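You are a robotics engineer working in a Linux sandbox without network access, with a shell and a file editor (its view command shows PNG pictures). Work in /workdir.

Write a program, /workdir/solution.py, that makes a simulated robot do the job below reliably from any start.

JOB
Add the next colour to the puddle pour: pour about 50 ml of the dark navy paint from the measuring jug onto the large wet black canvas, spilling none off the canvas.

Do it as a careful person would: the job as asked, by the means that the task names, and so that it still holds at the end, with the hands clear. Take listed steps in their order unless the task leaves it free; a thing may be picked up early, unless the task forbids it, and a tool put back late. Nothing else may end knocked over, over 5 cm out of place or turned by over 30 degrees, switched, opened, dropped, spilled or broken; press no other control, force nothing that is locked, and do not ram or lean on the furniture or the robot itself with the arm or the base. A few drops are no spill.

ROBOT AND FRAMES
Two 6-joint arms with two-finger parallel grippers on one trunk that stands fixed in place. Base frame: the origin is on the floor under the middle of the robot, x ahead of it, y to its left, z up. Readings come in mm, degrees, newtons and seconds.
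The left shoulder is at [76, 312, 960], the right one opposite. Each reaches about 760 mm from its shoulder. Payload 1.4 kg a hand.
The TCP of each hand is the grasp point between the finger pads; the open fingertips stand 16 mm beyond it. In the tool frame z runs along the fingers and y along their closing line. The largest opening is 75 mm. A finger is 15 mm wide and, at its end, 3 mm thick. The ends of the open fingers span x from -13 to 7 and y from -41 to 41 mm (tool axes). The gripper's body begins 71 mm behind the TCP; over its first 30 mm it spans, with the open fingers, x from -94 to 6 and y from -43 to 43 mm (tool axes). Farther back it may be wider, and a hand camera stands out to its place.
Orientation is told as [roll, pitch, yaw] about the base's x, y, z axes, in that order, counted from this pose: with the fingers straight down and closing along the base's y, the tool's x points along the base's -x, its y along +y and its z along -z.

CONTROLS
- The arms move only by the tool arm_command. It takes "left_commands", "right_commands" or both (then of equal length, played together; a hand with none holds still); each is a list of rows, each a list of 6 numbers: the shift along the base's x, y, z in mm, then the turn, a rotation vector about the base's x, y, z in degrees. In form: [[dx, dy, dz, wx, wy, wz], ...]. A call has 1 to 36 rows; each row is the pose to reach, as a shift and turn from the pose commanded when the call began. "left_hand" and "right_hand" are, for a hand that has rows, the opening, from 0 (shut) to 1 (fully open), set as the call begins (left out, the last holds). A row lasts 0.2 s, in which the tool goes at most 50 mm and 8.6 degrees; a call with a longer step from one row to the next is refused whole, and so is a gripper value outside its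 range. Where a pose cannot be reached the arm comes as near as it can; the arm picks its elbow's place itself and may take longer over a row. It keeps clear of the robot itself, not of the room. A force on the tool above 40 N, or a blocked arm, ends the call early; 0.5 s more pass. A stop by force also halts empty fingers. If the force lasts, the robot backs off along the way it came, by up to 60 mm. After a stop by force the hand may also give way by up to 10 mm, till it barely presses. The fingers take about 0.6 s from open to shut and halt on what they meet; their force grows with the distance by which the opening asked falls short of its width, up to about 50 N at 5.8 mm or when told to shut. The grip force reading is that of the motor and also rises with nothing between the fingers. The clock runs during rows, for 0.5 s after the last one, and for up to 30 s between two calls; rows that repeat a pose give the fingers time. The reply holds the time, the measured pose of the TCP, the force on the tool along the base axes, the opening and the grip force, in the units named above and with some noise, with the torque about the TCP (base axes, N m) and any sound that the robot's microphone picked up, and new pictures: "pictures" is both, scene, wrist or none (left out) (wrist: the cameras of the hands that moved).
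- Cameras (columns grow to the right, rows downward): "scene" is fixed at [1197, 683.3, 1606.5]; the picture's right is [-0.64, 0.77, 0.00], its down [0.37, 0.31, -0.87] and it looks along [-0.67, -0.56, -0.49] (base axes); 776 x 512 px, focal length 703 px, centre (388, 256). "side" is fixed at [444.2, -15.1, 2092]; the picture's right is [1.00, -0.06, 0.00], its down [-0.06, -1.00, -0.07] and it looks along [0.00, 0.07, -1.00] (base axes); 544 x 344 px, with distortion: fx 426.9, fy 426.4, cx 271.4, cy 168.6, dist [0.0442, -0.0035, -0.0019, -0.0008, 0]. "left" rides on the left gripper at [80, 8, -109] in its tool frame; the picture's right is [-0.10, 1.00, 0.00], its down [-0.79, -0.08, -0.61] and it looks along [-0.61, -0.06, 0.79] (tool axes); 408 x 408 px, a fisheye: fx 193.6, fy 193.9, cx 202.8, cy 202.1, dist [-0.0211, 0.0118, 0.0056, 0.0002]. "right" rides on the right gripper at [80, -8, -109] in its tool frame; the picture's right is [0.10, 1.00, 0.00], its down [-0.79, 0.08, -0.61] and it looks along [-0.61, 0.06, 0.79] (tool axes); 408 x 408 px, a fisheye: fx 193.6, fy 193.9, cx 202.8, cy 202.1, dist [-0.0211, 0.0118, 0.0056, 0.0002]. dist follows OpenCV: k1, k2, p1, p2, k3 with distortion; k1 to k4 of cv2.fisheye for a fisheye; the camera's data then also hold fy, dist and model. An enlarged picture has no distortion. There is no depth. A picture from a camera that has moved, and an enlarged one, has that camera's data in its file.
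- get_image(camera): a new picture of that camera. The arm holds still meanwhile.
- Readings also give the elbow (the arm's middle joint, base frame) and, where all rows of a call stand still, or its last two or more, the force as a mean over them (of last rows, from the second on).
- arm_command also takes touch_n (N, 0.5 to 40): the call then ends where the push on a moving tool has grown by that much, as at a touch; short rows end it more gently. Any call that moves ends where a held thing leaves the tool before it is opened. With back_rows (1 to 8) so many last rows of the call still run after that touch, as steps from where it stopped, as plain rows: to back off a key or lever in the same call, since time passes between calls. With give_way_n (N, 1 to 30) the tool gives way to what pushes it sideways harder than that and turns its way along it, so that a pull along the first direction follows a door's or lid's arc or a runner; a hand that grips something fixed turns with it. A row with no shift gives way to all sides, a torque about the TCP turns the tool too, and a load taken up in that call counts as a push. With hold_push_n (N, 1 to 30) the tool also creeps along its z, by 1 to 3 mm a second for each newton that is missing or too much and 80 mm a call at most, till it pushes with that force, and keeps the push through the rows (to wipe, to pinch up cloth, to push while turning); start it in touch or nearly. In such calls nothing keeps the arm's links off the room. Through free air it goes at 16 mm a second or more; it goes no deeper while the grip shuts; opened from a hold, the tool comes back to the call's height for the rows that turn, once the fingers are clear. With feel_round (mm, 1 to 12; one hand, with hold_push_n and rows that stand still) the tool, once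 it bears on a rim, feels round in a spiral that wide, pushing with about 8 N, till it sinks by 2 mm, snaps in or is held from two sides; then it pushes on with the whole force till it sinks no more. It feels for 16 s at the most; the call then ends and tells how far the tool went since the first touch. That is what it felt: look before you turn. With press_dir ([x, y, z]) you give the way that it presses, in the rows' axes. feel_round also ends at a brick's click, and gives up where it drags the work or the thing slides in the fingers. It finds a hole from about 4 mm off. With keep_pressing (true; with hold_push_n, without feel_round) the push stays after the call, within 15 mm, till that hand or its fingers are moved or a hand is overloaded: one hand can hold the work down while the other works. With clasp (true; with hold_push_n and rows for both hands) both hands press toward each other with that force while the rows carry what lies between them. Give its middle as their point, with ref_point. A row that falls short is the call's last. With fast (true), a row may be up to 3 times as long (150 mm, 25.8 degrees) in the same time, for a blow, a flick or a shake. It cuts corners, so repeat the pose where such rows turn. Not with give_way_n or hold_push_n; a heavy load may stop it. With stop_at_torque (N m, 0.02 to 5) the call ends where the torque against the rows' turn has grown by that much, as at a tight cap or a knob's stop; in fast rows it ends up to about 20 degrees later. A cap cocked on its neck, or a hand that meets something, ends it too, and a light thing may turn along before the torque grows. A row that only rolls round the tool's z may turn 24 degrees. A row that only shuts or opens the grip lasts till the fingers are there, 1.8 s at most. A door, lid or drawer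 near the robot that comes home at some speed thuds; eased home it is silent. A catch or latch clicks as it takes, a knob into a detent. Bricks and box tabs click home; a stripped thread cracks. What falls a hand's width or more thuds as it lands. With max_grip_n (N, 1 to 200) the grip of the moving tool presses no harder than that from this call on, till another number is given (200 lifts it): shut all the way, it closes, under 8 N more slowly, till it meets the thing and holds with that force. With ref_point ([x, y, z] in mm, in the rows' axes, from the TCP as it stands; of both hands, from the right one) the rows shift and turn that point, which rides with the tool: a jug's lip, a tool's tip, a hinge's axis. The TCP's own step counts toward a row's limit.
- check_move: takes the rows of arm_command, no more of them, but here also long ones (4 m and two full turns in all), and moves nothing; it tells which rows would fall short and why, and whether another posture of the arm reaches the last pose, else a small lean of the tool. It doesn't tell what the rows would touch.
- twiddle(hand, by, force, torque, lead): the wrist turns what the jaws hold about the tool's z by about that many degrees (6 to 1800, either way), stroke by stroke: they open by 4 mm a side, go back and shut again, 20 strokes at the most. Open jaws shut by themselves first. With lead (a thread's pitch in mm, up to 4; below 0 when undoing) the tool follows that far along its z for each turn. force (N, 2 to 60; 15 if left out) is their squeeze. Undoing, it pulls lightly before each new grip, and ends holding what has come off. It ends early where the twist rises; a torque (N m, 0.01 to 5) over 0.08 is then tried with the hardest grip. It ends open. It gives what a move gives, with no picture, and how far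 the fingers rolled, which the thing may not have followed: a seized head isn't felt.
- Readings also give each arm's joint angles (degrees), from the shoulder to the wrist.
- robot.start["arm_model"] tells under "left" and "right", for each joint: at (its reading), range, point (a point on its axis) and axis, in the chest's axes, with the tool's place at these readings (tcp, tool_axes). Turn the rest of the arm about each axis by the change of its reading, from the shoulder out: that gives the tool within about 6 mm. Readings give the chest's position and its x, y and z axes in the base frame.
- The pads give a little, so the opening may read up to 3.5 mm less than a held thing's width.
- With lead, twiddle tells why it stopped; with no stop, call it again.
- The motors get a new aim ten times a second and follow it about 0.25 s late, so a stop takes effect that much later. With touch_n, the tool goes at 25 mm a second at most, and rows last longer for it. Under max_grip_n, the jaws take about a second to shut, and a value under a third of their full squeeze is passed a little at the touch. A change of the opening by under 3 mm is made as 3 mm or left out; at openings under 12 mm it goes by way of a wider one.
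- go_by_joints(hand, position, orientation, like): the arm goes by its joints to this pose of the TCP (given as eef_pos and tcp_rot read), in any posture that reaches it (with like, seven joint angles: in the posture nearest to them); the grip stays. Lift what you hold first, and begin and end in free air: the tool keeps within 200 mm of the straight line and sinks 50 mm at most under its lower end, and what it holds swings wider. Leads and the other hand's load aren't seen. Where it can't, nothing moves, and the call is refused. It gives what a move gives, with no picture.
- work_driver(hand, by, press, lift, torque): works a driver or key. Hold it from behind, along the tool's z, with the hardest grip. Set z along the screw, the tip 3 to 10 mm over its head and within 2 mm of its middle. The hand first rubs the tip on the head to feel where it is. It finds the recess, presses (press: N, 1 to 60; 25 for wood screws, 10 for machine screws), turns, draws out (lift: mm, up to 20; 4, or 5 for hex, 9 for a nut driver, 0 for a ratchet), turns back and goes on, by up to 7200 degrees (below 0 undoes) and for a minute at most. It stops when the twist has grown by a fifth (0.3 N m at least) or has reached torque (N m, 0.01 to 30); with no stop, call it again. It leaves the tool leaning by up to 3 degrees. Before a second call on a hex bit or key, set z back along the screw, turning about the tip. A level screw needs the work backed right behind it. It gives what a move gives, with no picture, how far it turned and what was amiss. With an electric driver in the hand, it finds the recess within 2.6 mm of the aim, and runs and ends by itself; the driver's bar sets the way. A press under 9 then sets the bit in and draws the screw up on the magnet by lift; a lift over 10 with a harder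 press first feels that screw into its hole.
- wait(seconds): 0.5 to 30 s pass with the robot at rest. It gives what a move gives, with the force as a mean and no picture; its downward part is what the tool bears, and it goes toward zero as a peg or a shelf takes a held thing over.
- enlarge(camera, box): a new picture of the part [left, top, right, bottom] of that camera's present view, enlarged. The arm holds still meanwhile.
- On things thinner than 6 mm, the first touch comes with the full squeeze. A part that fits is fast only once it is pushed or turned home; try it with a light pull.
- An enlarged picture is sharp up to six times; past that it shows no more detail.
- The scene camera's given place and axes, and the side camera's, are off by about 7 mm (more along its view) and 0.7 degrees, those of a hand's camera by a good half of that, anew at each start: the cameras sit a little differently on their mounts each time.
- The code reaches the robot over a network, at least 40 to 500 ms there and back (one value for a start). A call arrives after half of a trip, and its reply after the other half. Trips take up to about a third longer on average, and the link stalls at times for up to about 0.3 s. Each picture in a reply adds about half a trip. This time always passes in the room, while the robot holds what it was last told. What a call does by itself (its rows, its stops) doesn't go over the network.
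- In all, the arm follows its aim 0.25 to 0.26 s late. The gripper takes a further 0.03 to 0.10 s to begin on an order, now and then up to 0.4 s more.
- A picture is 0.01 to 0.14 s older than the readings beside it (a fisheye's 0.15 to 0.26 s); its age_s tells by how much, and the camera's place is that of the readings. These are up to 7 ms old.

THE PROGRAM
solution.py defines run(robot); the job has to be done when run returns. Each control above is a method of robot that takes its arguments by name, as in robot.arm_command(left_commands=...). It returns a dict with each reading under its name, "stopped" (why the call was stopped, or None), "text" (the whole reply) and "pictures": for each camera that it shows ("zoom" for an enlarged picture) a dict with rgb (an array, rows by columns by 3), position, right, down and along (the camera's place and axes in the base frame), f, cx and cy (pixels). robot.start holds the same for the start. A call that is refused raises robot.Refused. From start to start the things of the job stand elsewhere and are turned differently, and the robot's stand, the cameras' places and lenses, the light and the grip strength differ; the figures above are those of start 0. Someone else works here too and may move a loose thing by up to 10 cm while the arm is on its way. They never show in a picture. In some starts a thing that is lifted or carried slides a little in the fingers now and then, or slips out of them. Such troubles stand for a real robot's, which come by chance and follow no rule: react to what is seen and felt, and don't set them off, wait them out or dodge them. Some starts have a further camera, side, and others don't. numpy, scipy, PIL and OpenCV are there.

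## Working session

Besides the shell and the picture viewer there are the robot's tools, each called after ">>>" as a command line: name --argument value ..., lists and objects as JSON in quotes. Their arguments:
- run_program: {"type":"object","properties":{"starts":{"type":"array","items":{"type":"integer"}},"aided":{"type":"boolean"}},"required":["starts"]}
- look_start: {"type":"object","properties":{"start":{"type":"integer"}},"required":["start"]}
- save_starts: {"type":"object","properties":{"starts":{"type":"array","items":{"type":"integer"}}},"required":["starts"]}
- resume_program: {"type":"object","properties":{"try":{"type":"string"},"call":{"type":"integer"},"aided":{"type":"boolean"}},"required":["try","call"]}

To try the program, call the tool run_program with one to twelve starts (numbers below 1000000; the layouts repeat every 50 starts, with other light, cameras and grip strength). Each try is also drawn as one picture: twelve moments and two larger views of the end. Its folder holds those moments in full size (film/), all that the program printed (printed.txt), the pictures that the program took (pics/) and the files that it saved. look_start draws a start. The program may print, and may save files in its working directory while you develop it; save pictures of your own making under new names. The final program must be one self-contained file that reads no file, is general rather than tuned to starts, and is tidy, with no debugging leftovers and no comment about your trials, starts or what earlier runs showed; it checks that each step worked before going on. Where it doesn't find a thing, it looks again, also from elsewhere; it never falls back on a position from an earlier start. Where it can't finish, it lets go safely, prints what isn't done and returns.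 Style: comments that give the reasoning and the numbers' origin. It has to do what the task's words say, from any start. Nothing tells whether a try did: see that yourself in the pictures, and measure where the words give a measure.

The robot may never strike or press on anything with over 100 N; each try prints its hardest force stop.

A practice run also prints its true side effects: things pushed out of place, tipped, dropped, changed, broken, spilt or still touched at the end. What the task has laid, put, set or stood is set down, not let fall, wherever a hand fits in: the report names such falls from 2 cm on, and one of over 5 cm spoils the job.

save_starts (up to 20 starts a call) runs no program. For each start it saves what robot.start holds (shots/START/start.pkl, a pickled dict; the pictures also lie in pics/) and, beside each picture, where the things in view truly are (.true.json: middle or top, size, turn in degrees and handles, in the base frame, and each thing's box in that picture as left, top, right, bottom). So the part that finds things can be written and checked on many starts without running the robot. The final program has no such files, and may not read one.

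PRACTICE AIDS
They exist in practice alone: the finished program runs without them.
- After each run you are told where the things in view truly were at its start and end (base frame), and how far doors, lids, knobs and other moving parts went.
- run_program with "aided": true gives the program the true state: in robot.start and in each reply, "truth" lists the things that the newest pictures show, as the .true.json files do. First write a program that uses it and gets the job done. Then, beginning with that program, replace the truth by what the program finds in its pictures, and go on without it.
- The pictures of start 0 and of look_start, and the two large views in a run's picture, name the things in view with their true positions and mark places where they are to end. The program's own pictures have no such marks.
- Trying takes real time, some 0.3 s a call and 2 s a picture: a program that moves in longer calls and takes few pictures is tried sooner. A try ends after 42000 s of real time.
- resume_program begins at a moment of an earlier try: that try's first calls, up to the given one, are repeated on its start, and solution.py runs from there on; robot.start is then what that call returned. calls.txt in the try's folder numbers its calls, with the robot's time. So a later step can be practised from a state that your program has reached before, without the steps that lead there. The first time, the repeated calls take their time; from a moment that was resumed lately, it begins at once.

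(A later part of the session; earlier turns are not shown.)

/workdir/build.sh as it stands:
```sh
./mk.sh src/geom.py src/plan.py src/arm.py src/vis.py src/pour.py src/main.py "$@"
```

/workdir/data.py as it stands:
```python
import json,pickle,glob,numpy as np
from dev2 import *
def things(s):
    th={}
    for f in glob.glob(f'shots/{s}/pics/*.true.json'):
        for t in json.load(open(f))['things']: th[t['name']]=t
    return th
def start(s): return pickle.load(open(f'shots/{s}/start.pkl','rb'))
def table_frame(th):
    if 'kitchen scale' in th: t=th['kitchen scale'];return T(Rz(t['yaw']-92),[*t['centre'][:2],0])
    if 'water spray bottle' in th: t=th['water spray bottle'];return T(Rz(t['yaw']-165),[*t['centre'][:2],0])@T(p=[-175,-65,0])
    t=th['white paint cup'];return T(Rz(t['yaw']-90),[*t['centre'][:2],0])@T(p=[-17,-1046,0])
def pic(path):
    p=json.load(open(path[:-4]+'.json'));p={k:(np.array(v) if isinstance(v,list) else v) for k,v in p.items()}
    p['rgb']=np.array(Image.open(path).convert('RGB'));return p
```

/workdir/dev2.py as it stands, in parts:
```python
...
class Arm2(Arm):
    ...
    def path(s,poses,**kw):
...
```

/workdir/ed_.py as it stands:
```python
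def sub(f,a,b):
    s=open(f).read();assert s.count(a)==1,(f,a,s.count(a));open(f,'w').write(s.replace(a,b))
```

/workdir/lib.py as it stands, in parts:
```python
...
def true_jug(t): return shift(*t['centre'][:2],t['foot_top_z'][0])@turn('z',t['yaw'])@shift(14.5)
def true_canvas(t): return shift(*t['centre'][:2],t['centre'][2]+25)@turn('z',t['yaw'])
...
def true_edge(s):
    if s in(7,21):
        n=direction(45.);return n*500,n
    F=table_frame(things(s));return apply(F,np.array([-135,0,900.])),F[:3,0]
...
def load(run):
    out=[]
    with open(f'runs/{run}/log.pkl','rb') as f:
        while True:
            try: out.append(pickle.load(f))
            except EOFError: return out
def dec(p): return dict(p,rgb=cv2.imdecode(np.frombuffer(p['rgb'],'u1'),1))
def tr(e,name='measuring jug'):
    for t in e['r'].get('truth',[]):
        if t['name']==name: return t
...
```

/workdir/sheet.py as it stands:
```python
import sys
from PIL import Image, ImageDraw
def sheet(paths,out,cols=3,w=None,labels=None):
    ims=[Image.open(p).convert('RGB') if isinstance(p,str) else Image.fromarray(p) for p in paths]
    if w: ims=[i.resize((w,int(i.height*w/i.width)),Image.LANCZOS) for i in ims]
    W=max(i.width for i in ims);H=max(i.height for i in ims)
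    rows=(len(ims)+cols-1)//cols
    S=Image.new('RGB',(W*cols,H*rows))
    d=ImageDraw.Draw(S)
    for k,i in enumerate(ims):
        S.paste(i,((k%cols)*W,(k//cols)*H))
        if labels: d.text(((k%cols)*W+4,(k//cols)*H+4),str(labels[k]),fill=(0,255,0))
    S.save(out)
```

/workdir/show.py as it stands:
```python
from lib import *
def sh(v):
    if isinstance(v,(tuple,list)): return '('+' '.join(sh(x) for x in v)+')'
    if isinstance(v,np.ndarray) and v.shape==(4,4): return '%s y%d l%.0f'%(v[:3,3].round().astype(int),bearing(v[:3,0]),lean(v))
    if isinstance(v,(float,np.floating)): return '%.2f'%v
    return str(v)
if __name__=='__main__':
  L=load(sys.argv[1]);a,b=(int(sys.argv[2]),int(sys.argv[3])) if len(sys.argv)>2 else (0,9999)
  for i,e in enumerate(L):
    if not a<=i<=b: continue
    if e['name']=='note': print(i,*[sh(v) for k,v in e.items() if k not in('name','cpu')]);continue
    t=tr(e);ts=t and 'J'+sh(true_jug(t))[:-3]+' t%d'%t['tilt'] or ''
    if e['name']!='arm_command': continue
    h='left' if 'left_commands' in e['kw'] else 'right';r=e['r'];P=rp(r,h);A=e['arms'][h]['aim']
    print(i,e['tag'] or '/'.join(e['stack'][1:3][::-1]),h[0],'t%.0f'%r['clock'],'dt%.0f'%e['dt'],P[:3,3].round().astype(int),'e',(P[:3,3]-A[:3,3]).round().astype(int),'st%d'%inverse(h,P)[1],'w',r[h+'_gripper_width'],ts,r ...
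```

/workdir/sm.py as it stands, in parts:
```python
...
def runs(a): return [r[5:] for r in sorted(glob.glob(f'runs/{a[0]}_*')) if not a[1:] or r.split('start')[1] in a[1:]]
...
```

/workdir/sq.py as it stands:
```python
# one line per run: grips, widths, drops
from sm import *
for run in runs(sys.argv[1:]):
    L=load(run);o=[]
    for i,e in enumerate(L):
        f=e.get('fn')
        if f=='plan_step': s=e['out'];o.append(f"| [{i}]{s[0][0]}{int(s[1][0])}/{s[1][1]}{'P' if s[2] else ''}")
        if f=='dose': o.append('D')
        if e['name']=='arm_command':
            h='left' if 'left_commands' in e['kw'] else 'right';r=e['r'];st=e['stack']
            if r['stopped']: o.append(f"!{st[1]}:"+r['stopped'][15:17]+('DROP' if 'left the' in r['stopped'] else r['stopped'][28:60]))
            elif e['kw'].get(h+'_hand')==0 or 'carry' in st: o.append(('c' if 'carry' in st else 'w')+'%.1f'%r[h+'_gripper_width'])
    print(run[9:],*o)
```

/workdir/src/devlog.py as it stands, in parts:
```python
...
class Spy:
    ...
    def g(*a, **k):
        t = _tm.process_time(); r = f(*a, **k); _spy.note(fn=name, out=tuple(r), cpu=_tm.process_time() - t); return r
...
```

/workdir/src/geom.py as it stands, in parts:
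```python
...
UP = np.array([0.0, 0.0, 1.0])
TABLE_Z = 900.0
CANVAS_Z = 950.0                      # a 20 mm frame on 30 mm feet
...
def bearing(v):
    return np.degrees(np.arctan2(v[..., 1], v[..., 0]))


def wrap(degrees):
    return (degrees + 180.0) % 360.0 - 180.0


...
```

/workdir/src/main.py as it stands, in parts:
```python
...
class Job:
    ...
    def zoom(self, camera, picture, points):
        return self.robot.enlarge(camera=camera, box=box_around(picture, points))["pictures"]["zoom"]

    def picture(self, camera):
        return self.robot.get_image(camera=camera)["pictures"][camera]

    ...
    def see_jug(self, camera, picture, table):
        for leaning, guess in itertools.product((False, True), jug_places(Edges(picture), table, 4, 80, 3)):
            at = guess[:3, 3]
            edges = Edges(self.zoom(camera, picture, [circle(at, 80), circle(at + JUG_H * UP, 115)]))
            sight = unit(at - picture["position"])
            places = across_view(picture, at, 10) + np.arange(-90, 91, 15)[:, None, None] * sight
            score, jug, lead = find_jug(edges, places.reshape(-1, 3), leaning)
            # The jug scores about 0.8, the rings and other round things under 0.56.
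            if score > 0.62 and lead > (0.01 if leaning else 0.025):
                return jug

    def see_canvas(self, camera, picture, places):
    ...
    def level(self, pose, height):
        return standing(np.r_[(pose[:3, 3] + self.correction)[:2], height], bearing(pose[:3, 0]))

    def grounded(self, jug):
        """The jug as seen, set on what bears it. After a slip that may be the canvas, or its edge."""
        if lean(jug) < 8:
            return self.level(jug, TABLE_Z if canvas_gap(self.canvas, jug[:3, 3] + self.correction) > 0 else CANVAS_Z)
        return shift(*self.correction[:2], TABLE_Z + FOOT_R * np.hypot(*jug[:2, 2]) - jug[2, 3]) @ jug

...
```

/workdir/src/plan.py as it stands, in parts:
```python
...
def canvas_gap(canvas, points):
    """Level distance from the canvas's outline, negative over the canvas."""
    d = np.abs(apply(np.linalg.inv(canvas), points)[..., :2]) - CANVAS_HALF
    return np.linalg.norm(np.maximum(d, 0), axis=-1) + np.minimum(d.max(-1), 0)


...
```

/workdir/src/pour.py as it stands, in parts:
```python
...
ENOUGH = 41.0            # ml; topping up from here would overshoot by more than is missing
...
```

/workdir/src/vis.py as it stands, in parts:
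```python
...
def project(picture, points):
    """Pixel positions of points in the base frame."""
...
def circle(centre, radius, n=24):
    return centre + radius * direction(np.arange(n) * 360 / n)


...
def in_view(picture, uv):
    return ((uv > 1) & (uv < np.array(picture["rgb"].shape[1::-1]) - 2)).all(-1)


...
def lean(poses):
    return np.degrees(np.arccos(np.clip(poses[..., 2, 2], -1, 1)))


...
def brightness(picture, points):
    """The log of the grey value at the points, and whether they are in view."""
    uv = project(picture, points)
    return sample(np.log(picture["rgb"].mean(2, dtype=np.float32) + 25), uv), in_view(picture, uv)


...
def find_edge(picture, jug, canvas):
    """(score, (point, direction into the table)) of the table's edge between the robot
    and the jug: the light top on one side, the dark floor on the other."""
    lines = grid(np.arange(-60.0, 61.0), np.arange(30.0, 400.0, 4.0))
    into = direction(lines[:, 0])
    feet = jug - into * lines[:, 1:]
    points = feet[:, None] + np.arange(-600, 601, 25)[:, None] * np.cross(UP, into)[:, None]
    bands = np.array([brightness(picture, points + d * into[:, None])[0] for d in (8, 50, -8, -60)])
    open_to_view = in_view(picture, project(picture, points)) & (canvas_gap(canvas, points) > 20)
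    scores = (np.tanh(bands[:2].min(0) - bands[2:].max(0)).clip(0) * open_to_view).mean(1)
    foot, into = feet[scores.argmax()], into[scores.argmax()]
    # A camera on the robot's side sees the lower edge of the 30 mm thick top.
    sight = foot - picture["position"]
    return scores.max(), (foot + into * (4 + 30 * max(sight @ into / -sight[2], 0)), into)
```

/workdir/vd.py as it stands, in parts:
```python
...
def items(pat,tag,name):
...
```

```bash
cd /workdir && python show.py 028_start62 0 26 | grep find_ | cut -c1-120;  python show.py 028_start62 262 325 | grep -v swing | cut -c1-140; cat > en.py <<'E'
# end zooms (TAG=end) or held zooms (TAG=held)
from sm import *
T=os.environ.get('TAG','end');ims=[]
for run in runs(sys.argv[1:]):
    P=[e['r']['pictures']['zoom'] for e in load(run) if e.get('tag')==T and e['name']=='enlarge']
    if not P: continue
    im=dec(P[-1])['rgb'];s=330/max(im.shape[:2]);im=cv2.resize(im,None,fx=s,fy=s,interpolation=cv2.INTER_AREA);im=np.uint8(255*(im/255.)**0.7)
    c=np.zeros((330,330,3),'u1');c[:im.shape[0],:im.shape[1]]=im[:330,:330];cv2.putText(c,run[9:],(4,20),0,.7,(0,255,0),2);ims.append(c)
while len(ims)%4: ims.append(0*ims[0])
cv2.imwrite('v/a.png',np.vstack([np.hstack(ims[i:i+4]) for i in range(0,len(ims),4)])[...,::-1])
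E
python en.py 028
```

```text
7 find_jug (0.83 [ 622 -238  898] y-85 l1 0.09)
8 find_rings (0.94 [698 127 962] y0 l2)
10 find_rings (0.93 [699 127 961] y0 l2)
11 find_canvas (1.76 [647 196 961] y-93 l0)
12 find_edge (0.08 ([ 407.4 -249.7  897.6] [1.  0.1 0. ]))
14 find_edge (0.08 ([ 406.9 -234.7  897.6] [ 1. -0. -0.]))
17 find_edge (0.27 ([ 307.4 -244.   897.6] [1. 0. 0.]))
22 refind_jug (0.67 [ 618 -236  906] y-89 l2)
262 ml 55.72 [ 18.2 -31.2]
264 ml 54.90 [ 17.9 -30.9]
266 ml 54.93 [ 17.9 -30.9]
267 pour/tip l t210 dt156 [ 640  233 1117] e [ 4 -3  4] st9 w 5.6   
269 put/carry l t223 dt26 [ 433 -174 1050] e [ 3 -4 -5] st26 w 5.6   
270 put/line l t226 dt9 [ 434 -174 1030] e [ 5 -4 12] st44 w 5.6   
271 put/hold l t228 dt5 [ 432 -174 1027] e [ 2 -4  8] st44 w 5.6   
272 put/hold l t229 dt3 [ 432 -175 1028] e [ 0 -1  1] st44 w 9.0   
273 park/hold l t231 dt1 [ 432 -175 1028] e [0 0 2] st44 w 34.1   
274 park/lift l t233 dt2 [ 424 -164 1108] e [ 0  0 -2] st9 w 34.1   
278 find_jug (0.75 [ 419 -229  887] y-129 l3 0.02)
280 find_jug (0.54 [723 106 826] y69 l1 0.02)
282 find_jug (0.38 [ 750 -494 1043] y-104 l7 0.00)
284 find_jug (0.77 [ 437 -226  886] y-121 l9 0.02)
285 plan_step (right (116 45 -1) False [ 408 -197  900] y-170 l0)
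288 refind_jug (0.53 [ 415 -214  904] y-114 l2)
289 aim_at_jug/line r t259 dt3 [ 350 -182 1114] e [-1  0 -1] st161 w 60.1   
291 refind_jug (0.52 [ 417 -215  904] y-126 l1)
292 take/line r t263 dt4 [ 363 -166 1059] e [-2 -1  3] st173 w 60.1   
293 take/lift r t265 dt3 [ 395 -156 1003] e [-1  0  4] st200 w 60.1   
294 take/hold r t268 dt41 [ 395 -159 1000] e [-1 -3  0] st202 w 5.9   
295 lift/lift r t270 dt6 [ 399 -156 1032] e [3 0 0] st177 w 5.9   
296 put/carry r t275 dt24 [ 430 -129 1038] e [ 0 -1  6] st79 w 5.9   
297 put/line r t278 dt9 [ 432 -127 1004] e [3 0 8] st100 w 5.9   
298 put/hold r t280 dt4 [ 431 -127 1002] e [2 1 7] st102 w 5.9   
299 put/hold r t281 dt6 [ 431 -127 1002] e [0 0 0] st102 w 9.6   
300 park/hold r t282 dt1 [ 431 -127 1001] e [-1  0 -1] st103 w 33.5   
301 park/lift r t285 dt2 [ 431 -128 1103] e [ 0 -1  1] st33 w 33.5   
305 find_jug (0.81 [ 411 -192  896] y168 l1 0.06)
306 x r t298 dt6 [ 398 -197 1100] e [-3 -2 -1] st69 w 75.0   
307 x r t300 dt2 [ 398 -197 1100] e [-3 -2 -1] st69 w 75.0   
309 refind_jug (0.60 [ 411 -180  902] y165 l3)
312 x r t307 dt5 [ 214 -356 1120] e [0 0 1] st155 w 75.0   
```

View /workdir/v/a.png

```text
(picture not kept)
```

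```bash
cd /workdir && cat ed.py; python - <<'E'
from lib import *
print(true_edge(12))
L=load('028_start62')
def line(p,e,s,col):
    for t in np.arange(-600,601,25):
        u=project(p,e[0]+t*np.cross(UP,e[1]));cv2.circle(im,tuple(int(v) for v in (u+.5)*s),2,col,-1)
ims=[]
for i,j in((12,None),(17,None)):
    k=max(k for k in range(i) if L[k]['name']=='get_image');p=dec(list(L[k]['r']['pictures'].values())[0]);s=600/p['rgb'].shape[0]
    im=cv2.resize(p['rgb'],None,fx=s,fy=s);line(p,L[i]['out'][1],s,(255,0,0));line(p,true_edge(12),s,(0,255,0));ims.append(im)
z=dec(L[277]['r']['pictures']['zoom'])['rgb'];ims.append(cv2.resize(z,(int(z.shape[1]*600/z.shape[0]),600))[:,150:-150])
cv2.imwrite('v/a.png',np.hstack(ims)[...,::-1])
E
```

```text
from vd import *
from sm import runs
ims=[]
for a in sys.argv[1:]:
  for r in runs([a]):
    try: L=load(r)
    except Exception: 
        L=[];f=open(f'runs/{r}/log.pkl','rb')
        try:
            while 1:L.append(pickle.load(f))
        except Exception: pass
    s=int(r.split('start')[1])%50
    for e in L:
        if e.get('fn')=='find_jug': J=e['out'][1]
        if e['name']=='get_image': p=dec(list(e['r']['pictures'].values())[0])
        if e.get('fn')=='find_edge':
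            sc,(f,n)=e['out'];F,N=true_edge(s);T=true_jug(things(s)['measuring jug'])[:3,3]
            al=np.cross(UP,N);al*=np.sign(al@(true_canvas(things(s)['large wet canvas'])[:3,3]-T))
            er=[(J[:3,3]+k*al-f)@n-(T+k*al-F)@N for k in(0,150)]
            print(r,'sc %.2f true %.0f err %.0f %.0f ang %.0f'%(sc,(T-F)@N,*er,wrap(bearing(n)-bearing(N))),'jug err',(J[:3,3]-T).round())
            if abs(er[0])>15: ims.append(draw(p,[f+np.arange(-600,601,50)[:,None]*np.cross(UP,n)],r))
            break
mosaic(ims[:4],2,'v/a.png',776)
(array([ 390., -450.,  900.]), array([1., 0., 0.]))
```

View /workdir/v/a.png

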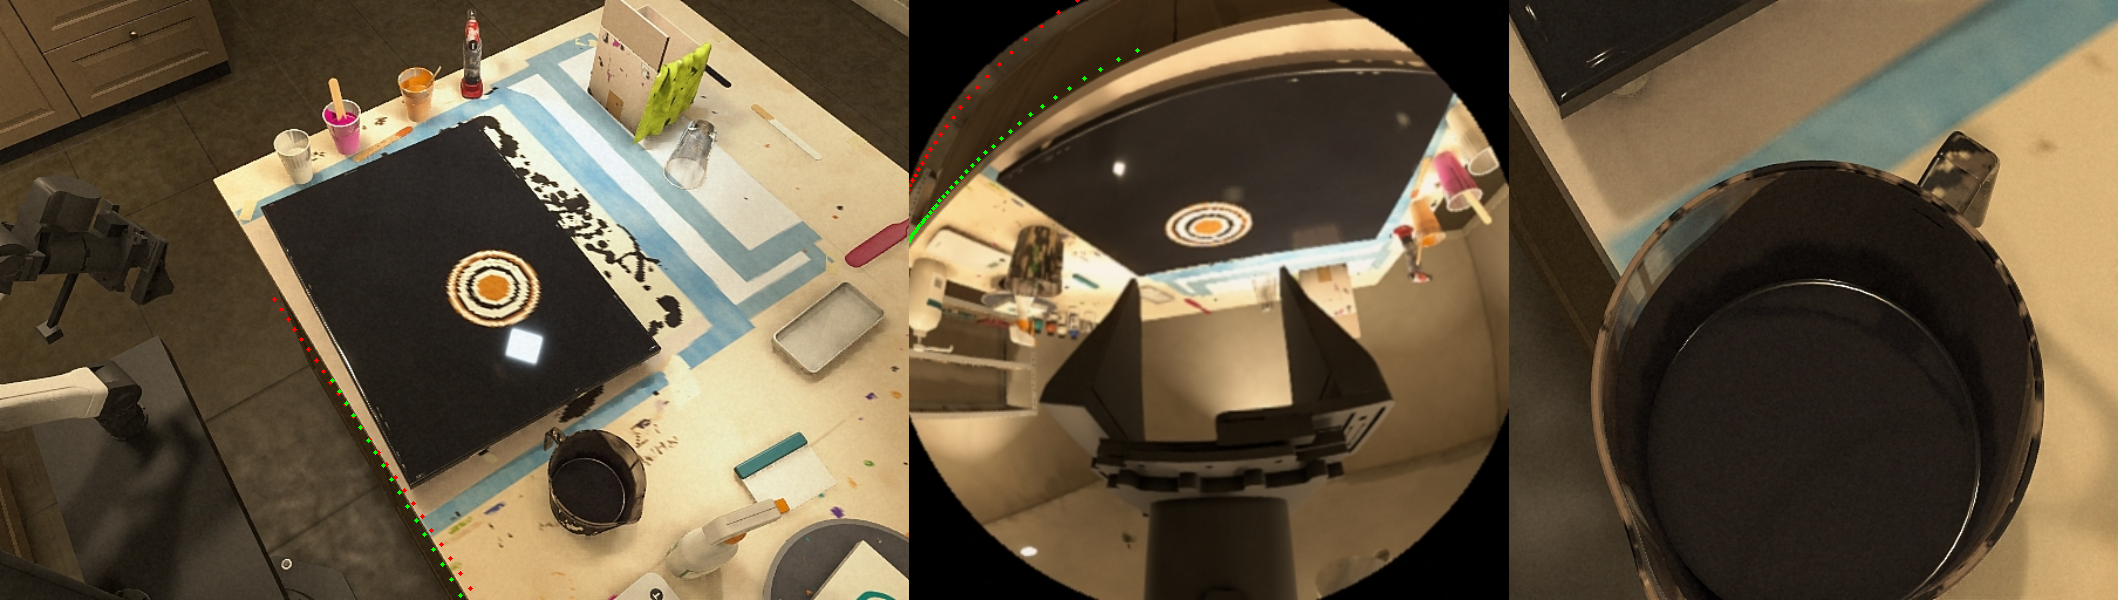

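```bash
cd /workdir
python - <<'E'
from lib import *
L=load('028_start62');p=dec(L[16]['r']['pictures']['left']);g=p['rgb'].mean(2);y,x=np.mgrid[:408,:408];r=np.hypot(x-p['cx'],y-p['cy'])
print(p['f'],[(k,int(np.percentile(g[(r>k)&(r<k+3)],70))) for k in range(190,235,4)])
for s in (3,9,20,33,41):
    p=start(s)['pictures']['right'];g=p['rgb'].mean(2);y,x=np.mgrid[:g.shape[0],:g.shape[1]];r=np.hypot(x-p['cx'],y-p['cy']);print(s,g.shape,p.get('model'),round(p['f']),[(k,int(np.percentile(g[(r>k)&(r<k+3)],70))) for k in range(202,228,4)])
print(collections.Counter((c,start(s)['pictures'][c]['rgb'].shape,start(s)['pictures'][c].get('model')) for s in range(50) for c in ('scene','left')))
E
```

```text
193.6 [(190, 93), (194, 94), (198, 93), (202, 92), (206, 92), (210, 98), (214, 102), (218, 6), (222, 0), (226, 0), (230, 0), (234, 0)]
3 (408, 408) fisheye 194 [(202, 72), (206, 81), (210, 89), (214, 86), (218, 12), (222, 0), (226, 0)]
9 (408, 408) fisheye 194 [(202, 80), (206, 90), (210, 97), (214, 97), (218, 3), (222, 0), (226, 0)]
20 (408, 408) fisheye 194 [(202, 98), (206, 106), (210, 112), (214, 106), (218, 2), (222, 0), (226, 0)]
33 (408, 408) fisheye 194 [(202, 98), (206, 107), (210, 107), (214, 105), (218, 19), (222, 1), (226, 1)]
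41 (408, 408) fisheye 194 [(202, 77), (206, 85), (210, 94), (214, 96), (218, 1), (222, 0), (226, 0)]
Counter({('scene', (512, 776, 3), None): 50, ('left', (408, 408, 3), 'fisheye'): 50})
```

```bash
cd /workdir && cp src/vis.py v/vis_old.py && python - <<'E'
from ed_ import sub
sub('src/vis.py','''    return ((uv > 1) & (uv < np.array(picture["rgb"].shape[1::-1]) - 2)).all(-1)
''','''    inside = ((uv > 1) & (uv < np.array(picture["rgb"].shape[1::-1]) - 2)).all(-1)
    if picture.get("model") == "fisheye":      # its image circle ends 64 degrees from the axis
        inside &= np.linalg.norm(uv - [picture["cx"], picture["cy"]], axis=-1) < 1.1 * picture["f"]
    return inside
''')
sub('src/vis.py','''    bands = np.array([brightness(picture, points + d * into[:, None])[0] for d in (8, 50, -8, -60)])
    open_to_view = in_view(picture, project(picture, points)) & (canvas_gap(canvas, points) > 20)
    scores = (np.tanh(bands[:2].min(0) - bands[2:].max(0)).clip(0) * open_to_view).mean(1)
''','''
    def band(inwards):
        """The grey values beside each line, NaN where they lie outside the picture or behind the canvas."""
        at = points + inwards * into[:, None]
        grey, seen = brightness(picture, at)
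        sight = picture["position"] - at
        return np.where(seen & (canvas_gap(canvas, at + sight * (CANVAS_Z - TABLE_Z) / sight[..., 2:]) > -5), grey, np.nan)

    light, dark = band(8), band(-8)
    contrast = np.minimum(light, np.fmin(light, band(50))) - np.maximum(dark, np.fmax(dark, band(-60)))
    scores = np.nan_to_num(np.tanh(contrast)).clip(0).mean(1)
''')
E
cat > ed2.py <<'E'
from sm import *
import multiprocessing as mp
def safe(r):
    L=[];f=open(f'runs/{r}/log.pkl','rb')
    try:
        while len(L)<30:L.append(pickle.load(f))
    except Exception: pass
    return L
def one(r):
    s=int(r.split('start')[1])%50;out=[];cams=set();J=None
    for e in safe(r):
        if e.get('fn')=='find_jug': J=e['out'][1]
        if e.get('fn')=='find_canvas': C=e['out'][1]
        if e['name']=='get_image': cam,p=list(e['r']['pictures'].items())[0]
        if e.get('fn')=='find_edge' and cam not in cams:
            cams.add(cam);F,N=true_edge(s);T=true_jug(things(s)['measuring jug'])[:3,3]
            al=np.cross(UP,N);al*=np.sign(al@(true_canvas(things(s)['large wet canvas'])[:3,3]-T));o=f'{r[:3]}_{r[9:]} {cam[0]}'
            for sc,(f,n) in (e['out'],find_edge(dec(p),J[:3,3],C)):
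                o+=' %.2f %d %d;'%(sc,*[(J[:3,3]+k*al-f)@n-(T+k*al-F)@N for k in(0,150)])
            out.append(o)
    return out
if __name__=='__main__':
    R={r.split('start')[1]:r for a in sys.argv[1:] for r in runs([a]) if os.path.exists(f'runs/{r}/log.pkl')}
    O=sum(mp.Pool(2).map(one,R.values()),[])
    for i in range(0,len(O),3): print(''.join(o.ljust(44) for o in O[i:i+3]))
E
time python ed2.py 019 020 021 022 023 024 026 028
```

```text
023_0 s 0.31 0 0; 0.31 0 0;                 019_18 s 0.50 2 5; 0.58 2 5;                024_2 s 0.42 0 1; 0.45 0 1;                 
024_27 s 0.33 -4 -6; 0.36 0 -2;             023_3 s 0.42 -22 -22; 0.42 -22 -22;         024_7 s 0.56 63 63; 0.67 55 55;             
023_1 s 0.33 3 5; 0.60 0 1;                 024_29 s 0.30 -2 0; 0.44 -6 -3;             024_33 s 0.35 -2 -8; 0.37 -2 -8;            
020_35 s 0.68 3 3; 0.68 0 0;                020_37 s 0.65 2 2; 0.65 -5 -5;              020_38 s 0.27 11 11; 0.45 -2 -2;            
024_42 s 0.42 -9 -9; 0.42 -9 -9;            024_48 s 0.24 -3 -3; 0.28 -3 4;             024_8 s 0.28 5 5; 0.35 0 -2;                
023_15 s 0.37 1 0; 0.37 1 0;                023_19 s 0.58 -3 -3; 0.58 -3 -3;            023_45 s 0.58 2 2; 0.60 2 2;                
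026_50 s 0.41 -7 -7; 0.43 -7 -7;            028_51 s 0.63 0 1; 0.66 -4 -4;              026_53 s 0.78 2 2; 0.78 2 2;                
026_54 s 0.48 -3 -8; 0.48 -3 -8;            026_56 s 0.37 -6 -6; 0.40 -6 -3;            026_68 s 0.56 -1 1; 0.65 -1 1;              
026_71 s 0.38 61 61; 0.46 57 57;            026_82 s 0.56 -2 -2; 0.56 -2 -2;            028_87 s 0.28 -7 -13; 0.28 -7 -13;          
026_94 s 0.35 -2 0; 0.39 1 -1;              028_55 s 0.43 3 6; 0.44 3 6;                028_59 s 0.31 1 1; 0.33 1 1;                
028_60 s 0.56 -5 -7; 0.56 -5 -7;            028_61 s 0.44 -5 -3; 0.55 -1 -1;            028_62 s 0.08 -6 1; 0.32 -6 -3;             
028_62 l 0.27 93 95; 0.42 -24 -22;          028_63 s 0.29 0 2; 0.31 0 2;                028_64 s 0.25 -20 -20; 0.25 -7 -4;          
028_65 s 0.20 -2 -4; 0.28 -1 -1;            028_66 s 0.49 6 8; 0.49 2 2;                028_67 s 0.22 -1 1; 0.27 7 4;               
real	0m9.005s
user	0m14.135s
sys	0m2.090s
```

```bash
cd /workdir && python - <<'E'
from ed_ import sub
sub('src/main.py','''            # The jug scores about 0.8, the rings and other round things under 0.56.
            if score > 0.62 and lead > (0.01 if leaning else 0.025):
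                return jug
''','''            # The jug scores about 0.8, the rings and other round things under 0.56. The way of
            # its spout shows less clearly when it leans, and matters only while it is to be taken.
            if score > 0.62 and (lead > 0.01 if lean(jug) > 14 else lead > 0.025 or self.poured >= ENOUGH):
                return jug
''')
sub('src/main.py','''        if lean(jug) < 8:
            return self.level(jug, TABLE_Z if canvas_gap(self.canvas, jug[:3, 3] + self.correction) > 0 else CANVAS_Z)
''','''        gap = canvas_gap(self.canvas, jug[:3, 3] + self.correction)
        if lean(jug) < 10 or gap > 100:
            return self.level(jug, TABLE_Z if gap > 0 else CANVAS_Z)
''')
E
cat > src/xh.py <<'E'
_views = Job.views
Job.views = lambda self: itertools.islice(_views(self), 2, None)
_level = lambda *a: None
E
./build.sh src/devlog.py src/xh.py
python - <<'E'
from lib import *
ims=[]
for r in('024_start7','026_start71'):
    L=load(r)
    for e in L:
        if e.get('fn')=='find_jug': J=e['out'][1]
        if e.get('fn')=='find_canvas': C=e['out'][1]
        if e['name']=='get_image': p=dec(list(e['r']['pictures'].values())[0])
        if e.get('fn')=='find_edge': break
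    f,n=find_edge(p,J[:3,3],C)[1];im=p['rgb'].copy()
    for t in np.arange(-600,601,25): cv2.circle(im,tuple(int(v) for v in project(p,f+t*np.cross(UP,n))),2,(255,0,0),-1)
    ims.append(im)
cv2.imwrite('v/a.png',np.hstack(ims)[...,::-1])
E
```

```text
(no output)
```

View /workdir/v/a.png

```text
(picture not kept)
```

```bash
cd /workdir
tail -3 solution.py
```

```text
_views = Job.views
Job.views = lambda self: itertools.islice(_views(self), 2, None)
_level = lambda *a: None
```

>>> run_program --starts '[69,70,72,73,74]' --aided true

```text
start 69: the program ran to its end; ended at 284 s after 157 calls; force stops 0; side effects: none; picture: runs/029_start69/film.png
truly, at the start (base frame, mm): measuring jug middle [431.0, -198.0, 962.0], turned -27.0 degrees; large wet canvas middle [700.0, 209.0, 925.0], turned -6.0 degrees; kitchen scale middle [475.0, -450.0, 909.0], turned 92.0 degrees; kitchen scale tare button middle [559.0, -392.0, 919.0], slid to -0.0 (shut 0.0, open 2.0); white paint cup middle [492.0, 596.0, 948.0], turned 90.0 degrees; pouring medium jug middle [435.0, -675.0, 1007.0], turned 90.0 degrees; water spray bottle middle [650.0, -385.0, 1012.0], turned 165.0 degrees; magenta paint cup middle [609.0, 616.0, 947.0], turned 90.0 degrees; magenta-dipped stirring stick middle [614.0, 633.0, 971.0], turned 75.0 degrees; pouring medium pump middle [458.0, -675.0, 1145.0], slid to -0.0 (shut 0.0, open 22.0); water spray bottle trigger middle [680.0, -393.0, 1080.0], turned to -0.0 degrees (shut 0.0, open 20.0); copper-dipped stirring stick middle [675.0, 583.0, 901.0], turned -174.0 degrees
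truly, at the end (base frame, mm): measuring jug middle [490.0, -105.0, 962.0], turned -147.0 degrees; large wet canvas middle [700.0, 209.0, 925.0], turned -6.0 degrees; kitchen scale middle [475.0, -450.0, 909.0], turned 92.0 degrees; kitchen scale tare button middle [559.0, -392.0, 919.0], slid to -0.0 (shut 0.0, open 2.0); pouring medium pump middle [458.0, -675.0, 1145.0], slid to -0.0 (shut 0.0, open 22.0); white paint cup middle [492.0, 596.0, 948.0], turned 90.0 degrees; pouring medium jug middle [435.0, -675.0, 1007.0], turned 90.0 degrees
truly, parts that move: kitchen scale tare button slides from 0 (shut) to 2 (open) mm: -0 at the start, -0 to -0 on the way, -0 at the end; pouring medium pump slides from 0 (shut) to 22 (open) mm: -0 at the start, -0 to -0 on the way, -0 at the end; water spray bottle trigger turns from 0 (shut) to 20 (open) degrees: -0 at the start, -0 to -0 on the way, -0 at the end; torch gas knob turns from 0 (shut) to 90 (open) degrees: 0 at the start, 0 to 0 on the way, 0 at the end; rag box flap turns from 0 (shut) to 88 (open) degrees: 0 at the start, 0 to 0 on the way, 0 at the end
Poured about 51 ml; the jug stands on the table.

start 70: the program ran to its end; ended at 296 s after 152 calls; force stops 0; side effects: none; picture: runs/029_start70/film.png
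truly, at the start (base frame, mm): measuring jug middle [651.0, -227.0, 962.0], turned -143.0 degrees; large wet canvas middle [699.0, 240.0, 925.0], turned -12.0 degrees; kitchen scale middle [575.0, -450.0, 909.0], turned 92.0 degrees; kitchen scale tare button middle [659.0, -392.0, 919.0], slid to -0.0 (shut 0.0, open 2.0); water spray bottle middle [750.0, -385.0, 1012.0], turned 165.0 degrees; white paint cup middle [592.0, 596.0, 948.0], turned 90.0 degrees; pouring medium jug middle [535.0, -675.0, 1007.0], turned 90.0 degrees; water spray bottle trigger middle [780.0, -393.0, 1080.0], turned to -0.0 degrees (shut 0.0, open 20.0)
truly, at the end (base frame, mm): measuring jug middle [585.0, -111.0, 962.0], turned -130.0 degrees; large wet canvas middle [699.0, 240.0, 925.0], turned -12.0 degrees; kitchen scale middle [575.0, -450.0, 909.0], turned 92.0 degrees
truly, parts that move: kitchen scale tare button slides from 0 (shut) to 2 (open) mm: -0 at the start, -0 to -0 on the way, -0 at the end; water spray bottle trigger turns from 0 (shut) to 20 (open) degrees: -0 at the start, -0 to -0 on the way, -0 at the end; torch gas knob turns from 0 (shut) to 90 (open) degrees: 0 at the start, 0 to 0 on the way, 0 at the end
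Poured about 48 ml; the jug stands on the table.

start 72: the program ran to its end; ended at 305 s after 195 calls; force stops 0; side effects: none; picture: runs/029_start72/film.png
truly, at the start (base frame, mm): measuring jug middle [501.0, -220.0, 962.0], turned -115.0 degrees; large wet canvas middle [711.0, 190.0, 925.0], turned 12.0 degrees; kitchen scale middle [525.0, -450.0, 909.0], turned 92.0 degrees; kitchen scale tare button middle [609.0, -392.0, 919.0], slid to -0.0 (shut 0.0, open 2.0); pouring medium jug middle [485.0, -675.0, 1007.0], turned 90.0 degrees; water spray bottle middle [700.0, -385.0, 1012.0], turned 165.0 degrees
truly, at the end (base frame, mm): measuring jug middle [526.0, -178.0, 962.0], turned -150.0 degrees; large wet canvas middle [711.0, 190.0, 925.0], turned 12.0 degrees; kitchen scale middle [525.0, -450.0, 909.0], turned 92.0 degrees; pouring medium pump middle [508.0, -675.0, 1145.0], slid to -0.0 (shut 0.0, open 22.0); pouring medium jug middle [485.0, -675.0, 1007.0], turned 90.0 degrees; white paint cup middle [542.0, 596.0, 948.0], turned 90.0 degrees; kitchen scale tare button middle [609.0, -392.0, 919.0], slid to -0.0 (shut 0.0, open 2.0)
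truly, parts that move: kitchen scale tare button slides from 0 (shut) to 2 (open) mm: -0 at the start, -0 to -0 on the way, -0 at the end; pouring medium pump slides from 0 (shut) to 22 (open) mm: -0 at the start, -0 to -0 on the way, -0 at the end; water spray bottle trigger turns from 0 (shut) to 20 (open) degrees: -0 at the start, -0 to -0 on the way, -0 at the end; torch gas knob turns from 0 (shut) to 90 (open) degrees: 0 at the start, 0 to 0 on the way, 0 at the end; rag box flap turns from 0 (shut) to 88 (open) degrees: 0 at the start, 0 to 0 on the way, 0 at the end
Poured about 53 ml; the jug stands on the table.

start 73: the program ran to its end; ended at 740 s after 325 calls; force stops 0; side effects: none; picture: runs/029_start73/film.png
truly, at the start (base frame, mm): measuring jug middle [672.0, -256.0, 962.0], turned -93.0 degrees; large wet canvas middle [779.0, 227.0, 925.0], turned 175.0 degrees; kitchen scale middle [575.0, -500.0, 909.0], turned 92.0 degrees; kitchen scale tare button middle [659.0, -442.0, 919.0], slid to -0.0 (shut 0.0, open 2.0); white paint cup middle [592.0, 546.0, 948.0], turned 90.0 degrees; water spray bottle middle [750.0, -435.0, 1012.0], turned 165.0 degrees
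truly, at the end (base frame, mm): measuring jug middle [554.0, -108.0, 962.0], turned -142.0 degrees; large wet canvas middle [779.0, 227.0, 925.0], turned 175.0 degrees; kitchen scale middle [575.0, -500.0, 909.0], turned 92.0 degrees
truly, parts that move: kitchen scale tare button slides from 0 (shut) to 2 (open) mm: -0 at the start, -0 to -0 on the way, -0 at the end; water spray bottle trigger turns from 0 (shut) to 20 (open) degrees: -0 at the start, -0 to -0 on the way, -0 at the end; pouring medium pump slides from 0 (shut) to 22 (open) mm: -0 at the start, -0 to -0 on the way, -0 at the end; spinner plate turns from 0 (shut) to 360 (open) degrees: -0 at the start, -0 to -0 on the way, -0 at the end
Not done: the standing jug is not to be seen. About 0 of 50 ml are poured.

start 74: the program ran to its end; ended at 234 s after 177 calls; force stops 0; side effects: none; picture: runs/029_start74/film.png
truly, at the start (base frame, mm): measuring jug middle [655.0, -169.0, 962.0], turned -80.0 degrees; large wet canvas middle [780.0, 280.0, 925.0], turned -163.0 degrees; kitchen scale middle [625.0, -400.0, 909.0], turned 92.0 degrees; kitchen scale tare button middle [709.0, -342.0, 919.0], slid to -0.0 (shut 0.0, open 2.0); pouring medium jug middle [585.0, -625.0, 1007.0], turned 90.0 degrees; water spray bottle middle [800.0, -335.0, 1012.0], turned 165.0 degrees
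truly, at the end (base frame, mm): measuring jug middle [585.0, -119.0, 962.0], turned -147.0 degrees; large wet canvas middle [780.0, 280.0, 925.0], turned -163.0 degrees
truly, parts that move: kitchen scale tare button slides from 0 (shut) to 2 (open) mm: -0 at the start, -0 to -0 on the way, -0 at the end; pouring medium pump slides from 0 (shut) to 22 (open) mm: -0 at the start, -0 to -0 on the way, -0 at the end; water spray bottle trigger turns from 0 (shut) to 20 (open) degrees: -0 at the start, -0 to -0 on the way, -0 at the end; torch gas knob turns from 0 (shut) to 90 (open) degrees: 0 at the start, 0 to 0 on the way, 0 at the end
Poured about 48 ml; the jug stands on the table.
```

```bash
cd /workdir && ./build.sh src/devlog.py; python sq.py 029; python - <<'E'
from sm import *
for r in runs(['029']):
    L=load(r);t=None;o=[]
    for i,e in enumerate(L):
        if e['name']!='note': t=tr(e) or t
        if e['name']=='get_image' and 'views' in e['stack']: o.append('|%s%d'%(e['kw']['camera'][0],i))
        if e.get('fn')=='find_jug':
            s,J,l=e['out'];T=true_jug(t);d=np.linalg.norm((J-T)[:2,3])
            if d<80: o.append('%.2f/%.3f(d%d y%d l%d)'%(s,l,d,wrap(bearing(J[:3,0])-t['yaw']),lean(J)))
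            elif s>.5: o.append('x%.2f'%s)
    print(r[9:],*o)
E
```

```text
69 | [17]l231/63 w10.5 c10.0 | [45]r109/45 w5.2 c5.2 | [71]l128/58P w6.2 c6.2 D c6.2
70 | [32]r102/52 w6.8 c6.8 | [58]l128/63P w7.9 c6.5 D c6.5
72 | [32]r130/45 w5.5 c5.5 | [73]l128/63P w11.3 c11.3 D c10.7
73 | [32]r137/52 w6.2 !lift:10DROP | [69]r130/52 w6.8 c6.5 | [140]r287/45 | [204]r287/45 | [268]r287/45 | [303]l128/52P | [322]l128/52P | [386]r308/52 | [450]r308/52
74 | [19]r130/52 w8.8 c8.8 | [45]l128/63P w9.8 c9.6 D c9.3
69 |s5 |s6 |l8 0.64/0.033(d11 y-2 l2) |s34 |s35 |l37 0.63/0.028(d9 y1 l2) |s60 |s61 |l63 0.67/0.065(d10 y-1 l2) |s212 |s213 |l215 0.67/0.066(d10 y0 l3)
70 |s5 |s6 |l8 0.67/0.020(d25 y-2 l3) x0.51 0.57/0.008(d18 y97 l13) |r27 0.74/0.026(d19 y-1 l4) |s47 |s48 |l50 0.71/0.071(d30 y2 l3) |s216 |s217 |l219 0.65/0.021(d26 y3 l3)
72 |s5 |s6 |l8 x0.51 0.57/0.025(d7 y0 l1) 0.43/0.013(d44 y-83 l5) x0.51 0.47/0.004(d43 y-127 l18) 0.46/0.007(d74 y-173 l13) |r27 0.71/0.044(d4 y-1 l1) |s47 |s48 |l50 0.55/0.022(d19 y7 l0) x0.52 0.61/0.066(d10 y0 l1) 0.58/0.026(d7 y0 l1) x0.52 0.45/0.013(d34 y-45 l12) |r69 0.73/0.044(d6 y-2 l0) |s278 |s279 |l281 0.55/0.024(d16 y5 l1) x0.51 0.52/0.025(d21 y8 l0) 0.43/0.003(d32 y19 l13) 0.42/0.004(d8 y55 l20) |r296 0.74/0.023(d7 y-1 l0)
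73 |s5 |s6 |l8 0.59/0.022(d4 y1 l2) 0.44/0.002(d54 y178 l19) |r27 0.69/0.045(d7 y1 l1) |s43 |s44 |l46 0.60/0.008(d4 y1 l2) 0.61/0.017(d5 y3 l2) 0.48/0.002(d62 y179 l18) 0.49/0.008(d54 y80 l18) |r65 0.69/0.052(d5 y-3 l1) |s84 |s85 |l87 0.60/0.048(d6 y-1 l3) 0.44/0.015(d16 y-127 l11) |r106 0.70/0.002(d5 y171 l1) x0.54 0.64/0.023(d5 y-2 l1) 0.69/0.004(d5 y171 l1) 0.36/0.010(d48 y146 l15) |l121 x0.56 x0.57 x0.52 x0.50 x0.54 x0.57 |r136 x0.63 |s148 |s149 |l151 0.60/0.032(d5 y0 l3) 0.60/0.022(d4 y2 l2) 0.45/0.011(d13 y-125 l10) 0.41/0.005(d16 y72 l11) |r170 0.69/0.015(d4 y170 l1) x0.54 x0.51 0.68/0.019(d4 y170 l1) x0.50 |l185 x0.55 x0.57 x0.53 x0.50 x0.55 x0.53 |r200 x0.62 |s212 |s213 |l215 0.61/0.042(d6 y0 l3) x0.50 0.61/0.027(d4 y-1 l2) 0.43/0.012(d13 y-126 l10) 0.61/0.021(d5 y1 l2) |r234 0.70/0.016(d4 y171 l1) x0.55 x0.51 0.70/0.022(d4 y171 l1) |l249 x0.55 x0.57 x0.51 x0.56 x0.53 |r264 x0.63 |s273 |s274 |l276 0.60/0.030(d4 y5 l2) 0.61/0.039(d4 y1 l2) 0.43/0.007(d17 y-127 l11) 0.41/0.001(d11 y115 l13) |r295 0.70/0.025(d6 y170 l1) x0.54 0.65/0.036(d6 y2 l1) |s311 |s312 |l314 0.62/0.053(d6 y0 l3) |s330 |s331 |l333 0.61/0.036(d4 y1 l2) 0.43/0.007(d14 y-125 l10) |r352 0.71/0.008(d5 y171 l1) x0.54 0.65/0.018(d5 y2 l1) 0.71/0.011(d5 y170 l1) x0.50 0.38/0.003(d79 y160 l11) |l367 x0.55 x0.57 x0.52 x0.51 x0.55 x0.53 |r382 x0.63 |s394 |s395 |l397 0.62/0.045(d5 y1 l2) 0.61/0.019(d5 y1 l2) 0.43/0.002(d17 y-127 l11) 0.40/0.002(d15 y70 l10) |r416 0.71/0.020(d5 y171 l1) x0.54 x0.52 0.69/0.006(d6 y171 l1) x0.50 |l431 x0.55 x0.58 x0.51 x0.55 x0.50 |r446 x0.62 |s458 |s459 |l461 0.61/0.044(d6 y2 l2) 0.60/0.023(d5 y0 l2) 0.43/0.001(d15 y-51 l10) 0.61/0.031(d5 y1 l2) |r480 0.69/0.013(d4 y171 l1) x0.54 x0.51 0.70/0.008(d4 y171 l1) |l495 x0.55 x0.58 x0.54 x0.55 x0.54 |r510 x0.61 x0.55 x0.53
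74 |s5 |s6 |l8 0.68/0.035(d15 y1 l2) |s34 |s35 |l37 0.68/0.048(d14 y0 l1) |s265 |s266 |l268 0.67/0.047(d13 y0 l1)
```

```bash
cd /workdir && python - <<'E'
from sm import *
F=[];T_=[]
for r in runs(['029']):
    L=load(r);t=None
    for i,e in enumerate(L):
        if e['name']!='note': t=tr(e) or t
        if e.get('fn')=='find_jug':
            s,J,l=e['out'];d=np.linalg.norm((J-true_jug(t))[:2,3])
            (F if d>80 else T_).append((s,l,*J[:3,3],lean(J)))
for x in sorted(F,key=lambda x:-x[0]-2*x[1])[:12]: print('%.2f %.3f %d %d %d l%d'%x,end=' | ')
T_=np.array([x for x in T_ if x[0]>.56]);print('\ntrue z',T_[:,4].min(),T_[:,4].max())
E
```

```text
0.52 0.140 281 395 1059 l10 | 0.54 0.117 281 389 1059 l8 | 0.63 0.059 523 -521 965 l2 | 0.62 0.064 523 -521 965 l2 | 0.63 0.059 524 -522 965 l2 | 0.63 0.057 523 -522 965 l2 | 0.52 0.110 288 391 1056 l7 | 0.53 0.093 278 394 1061 l10 | 0.62 0.047 523 -522 966 l2 | 0.61 0.048 522 -521 965 l2 | 0.57 0.026 297 406 1055 l20 | 0.53 0.042 235 -480 1032 l30 | 
true z 884.6423279695591 967.6250637701351
```

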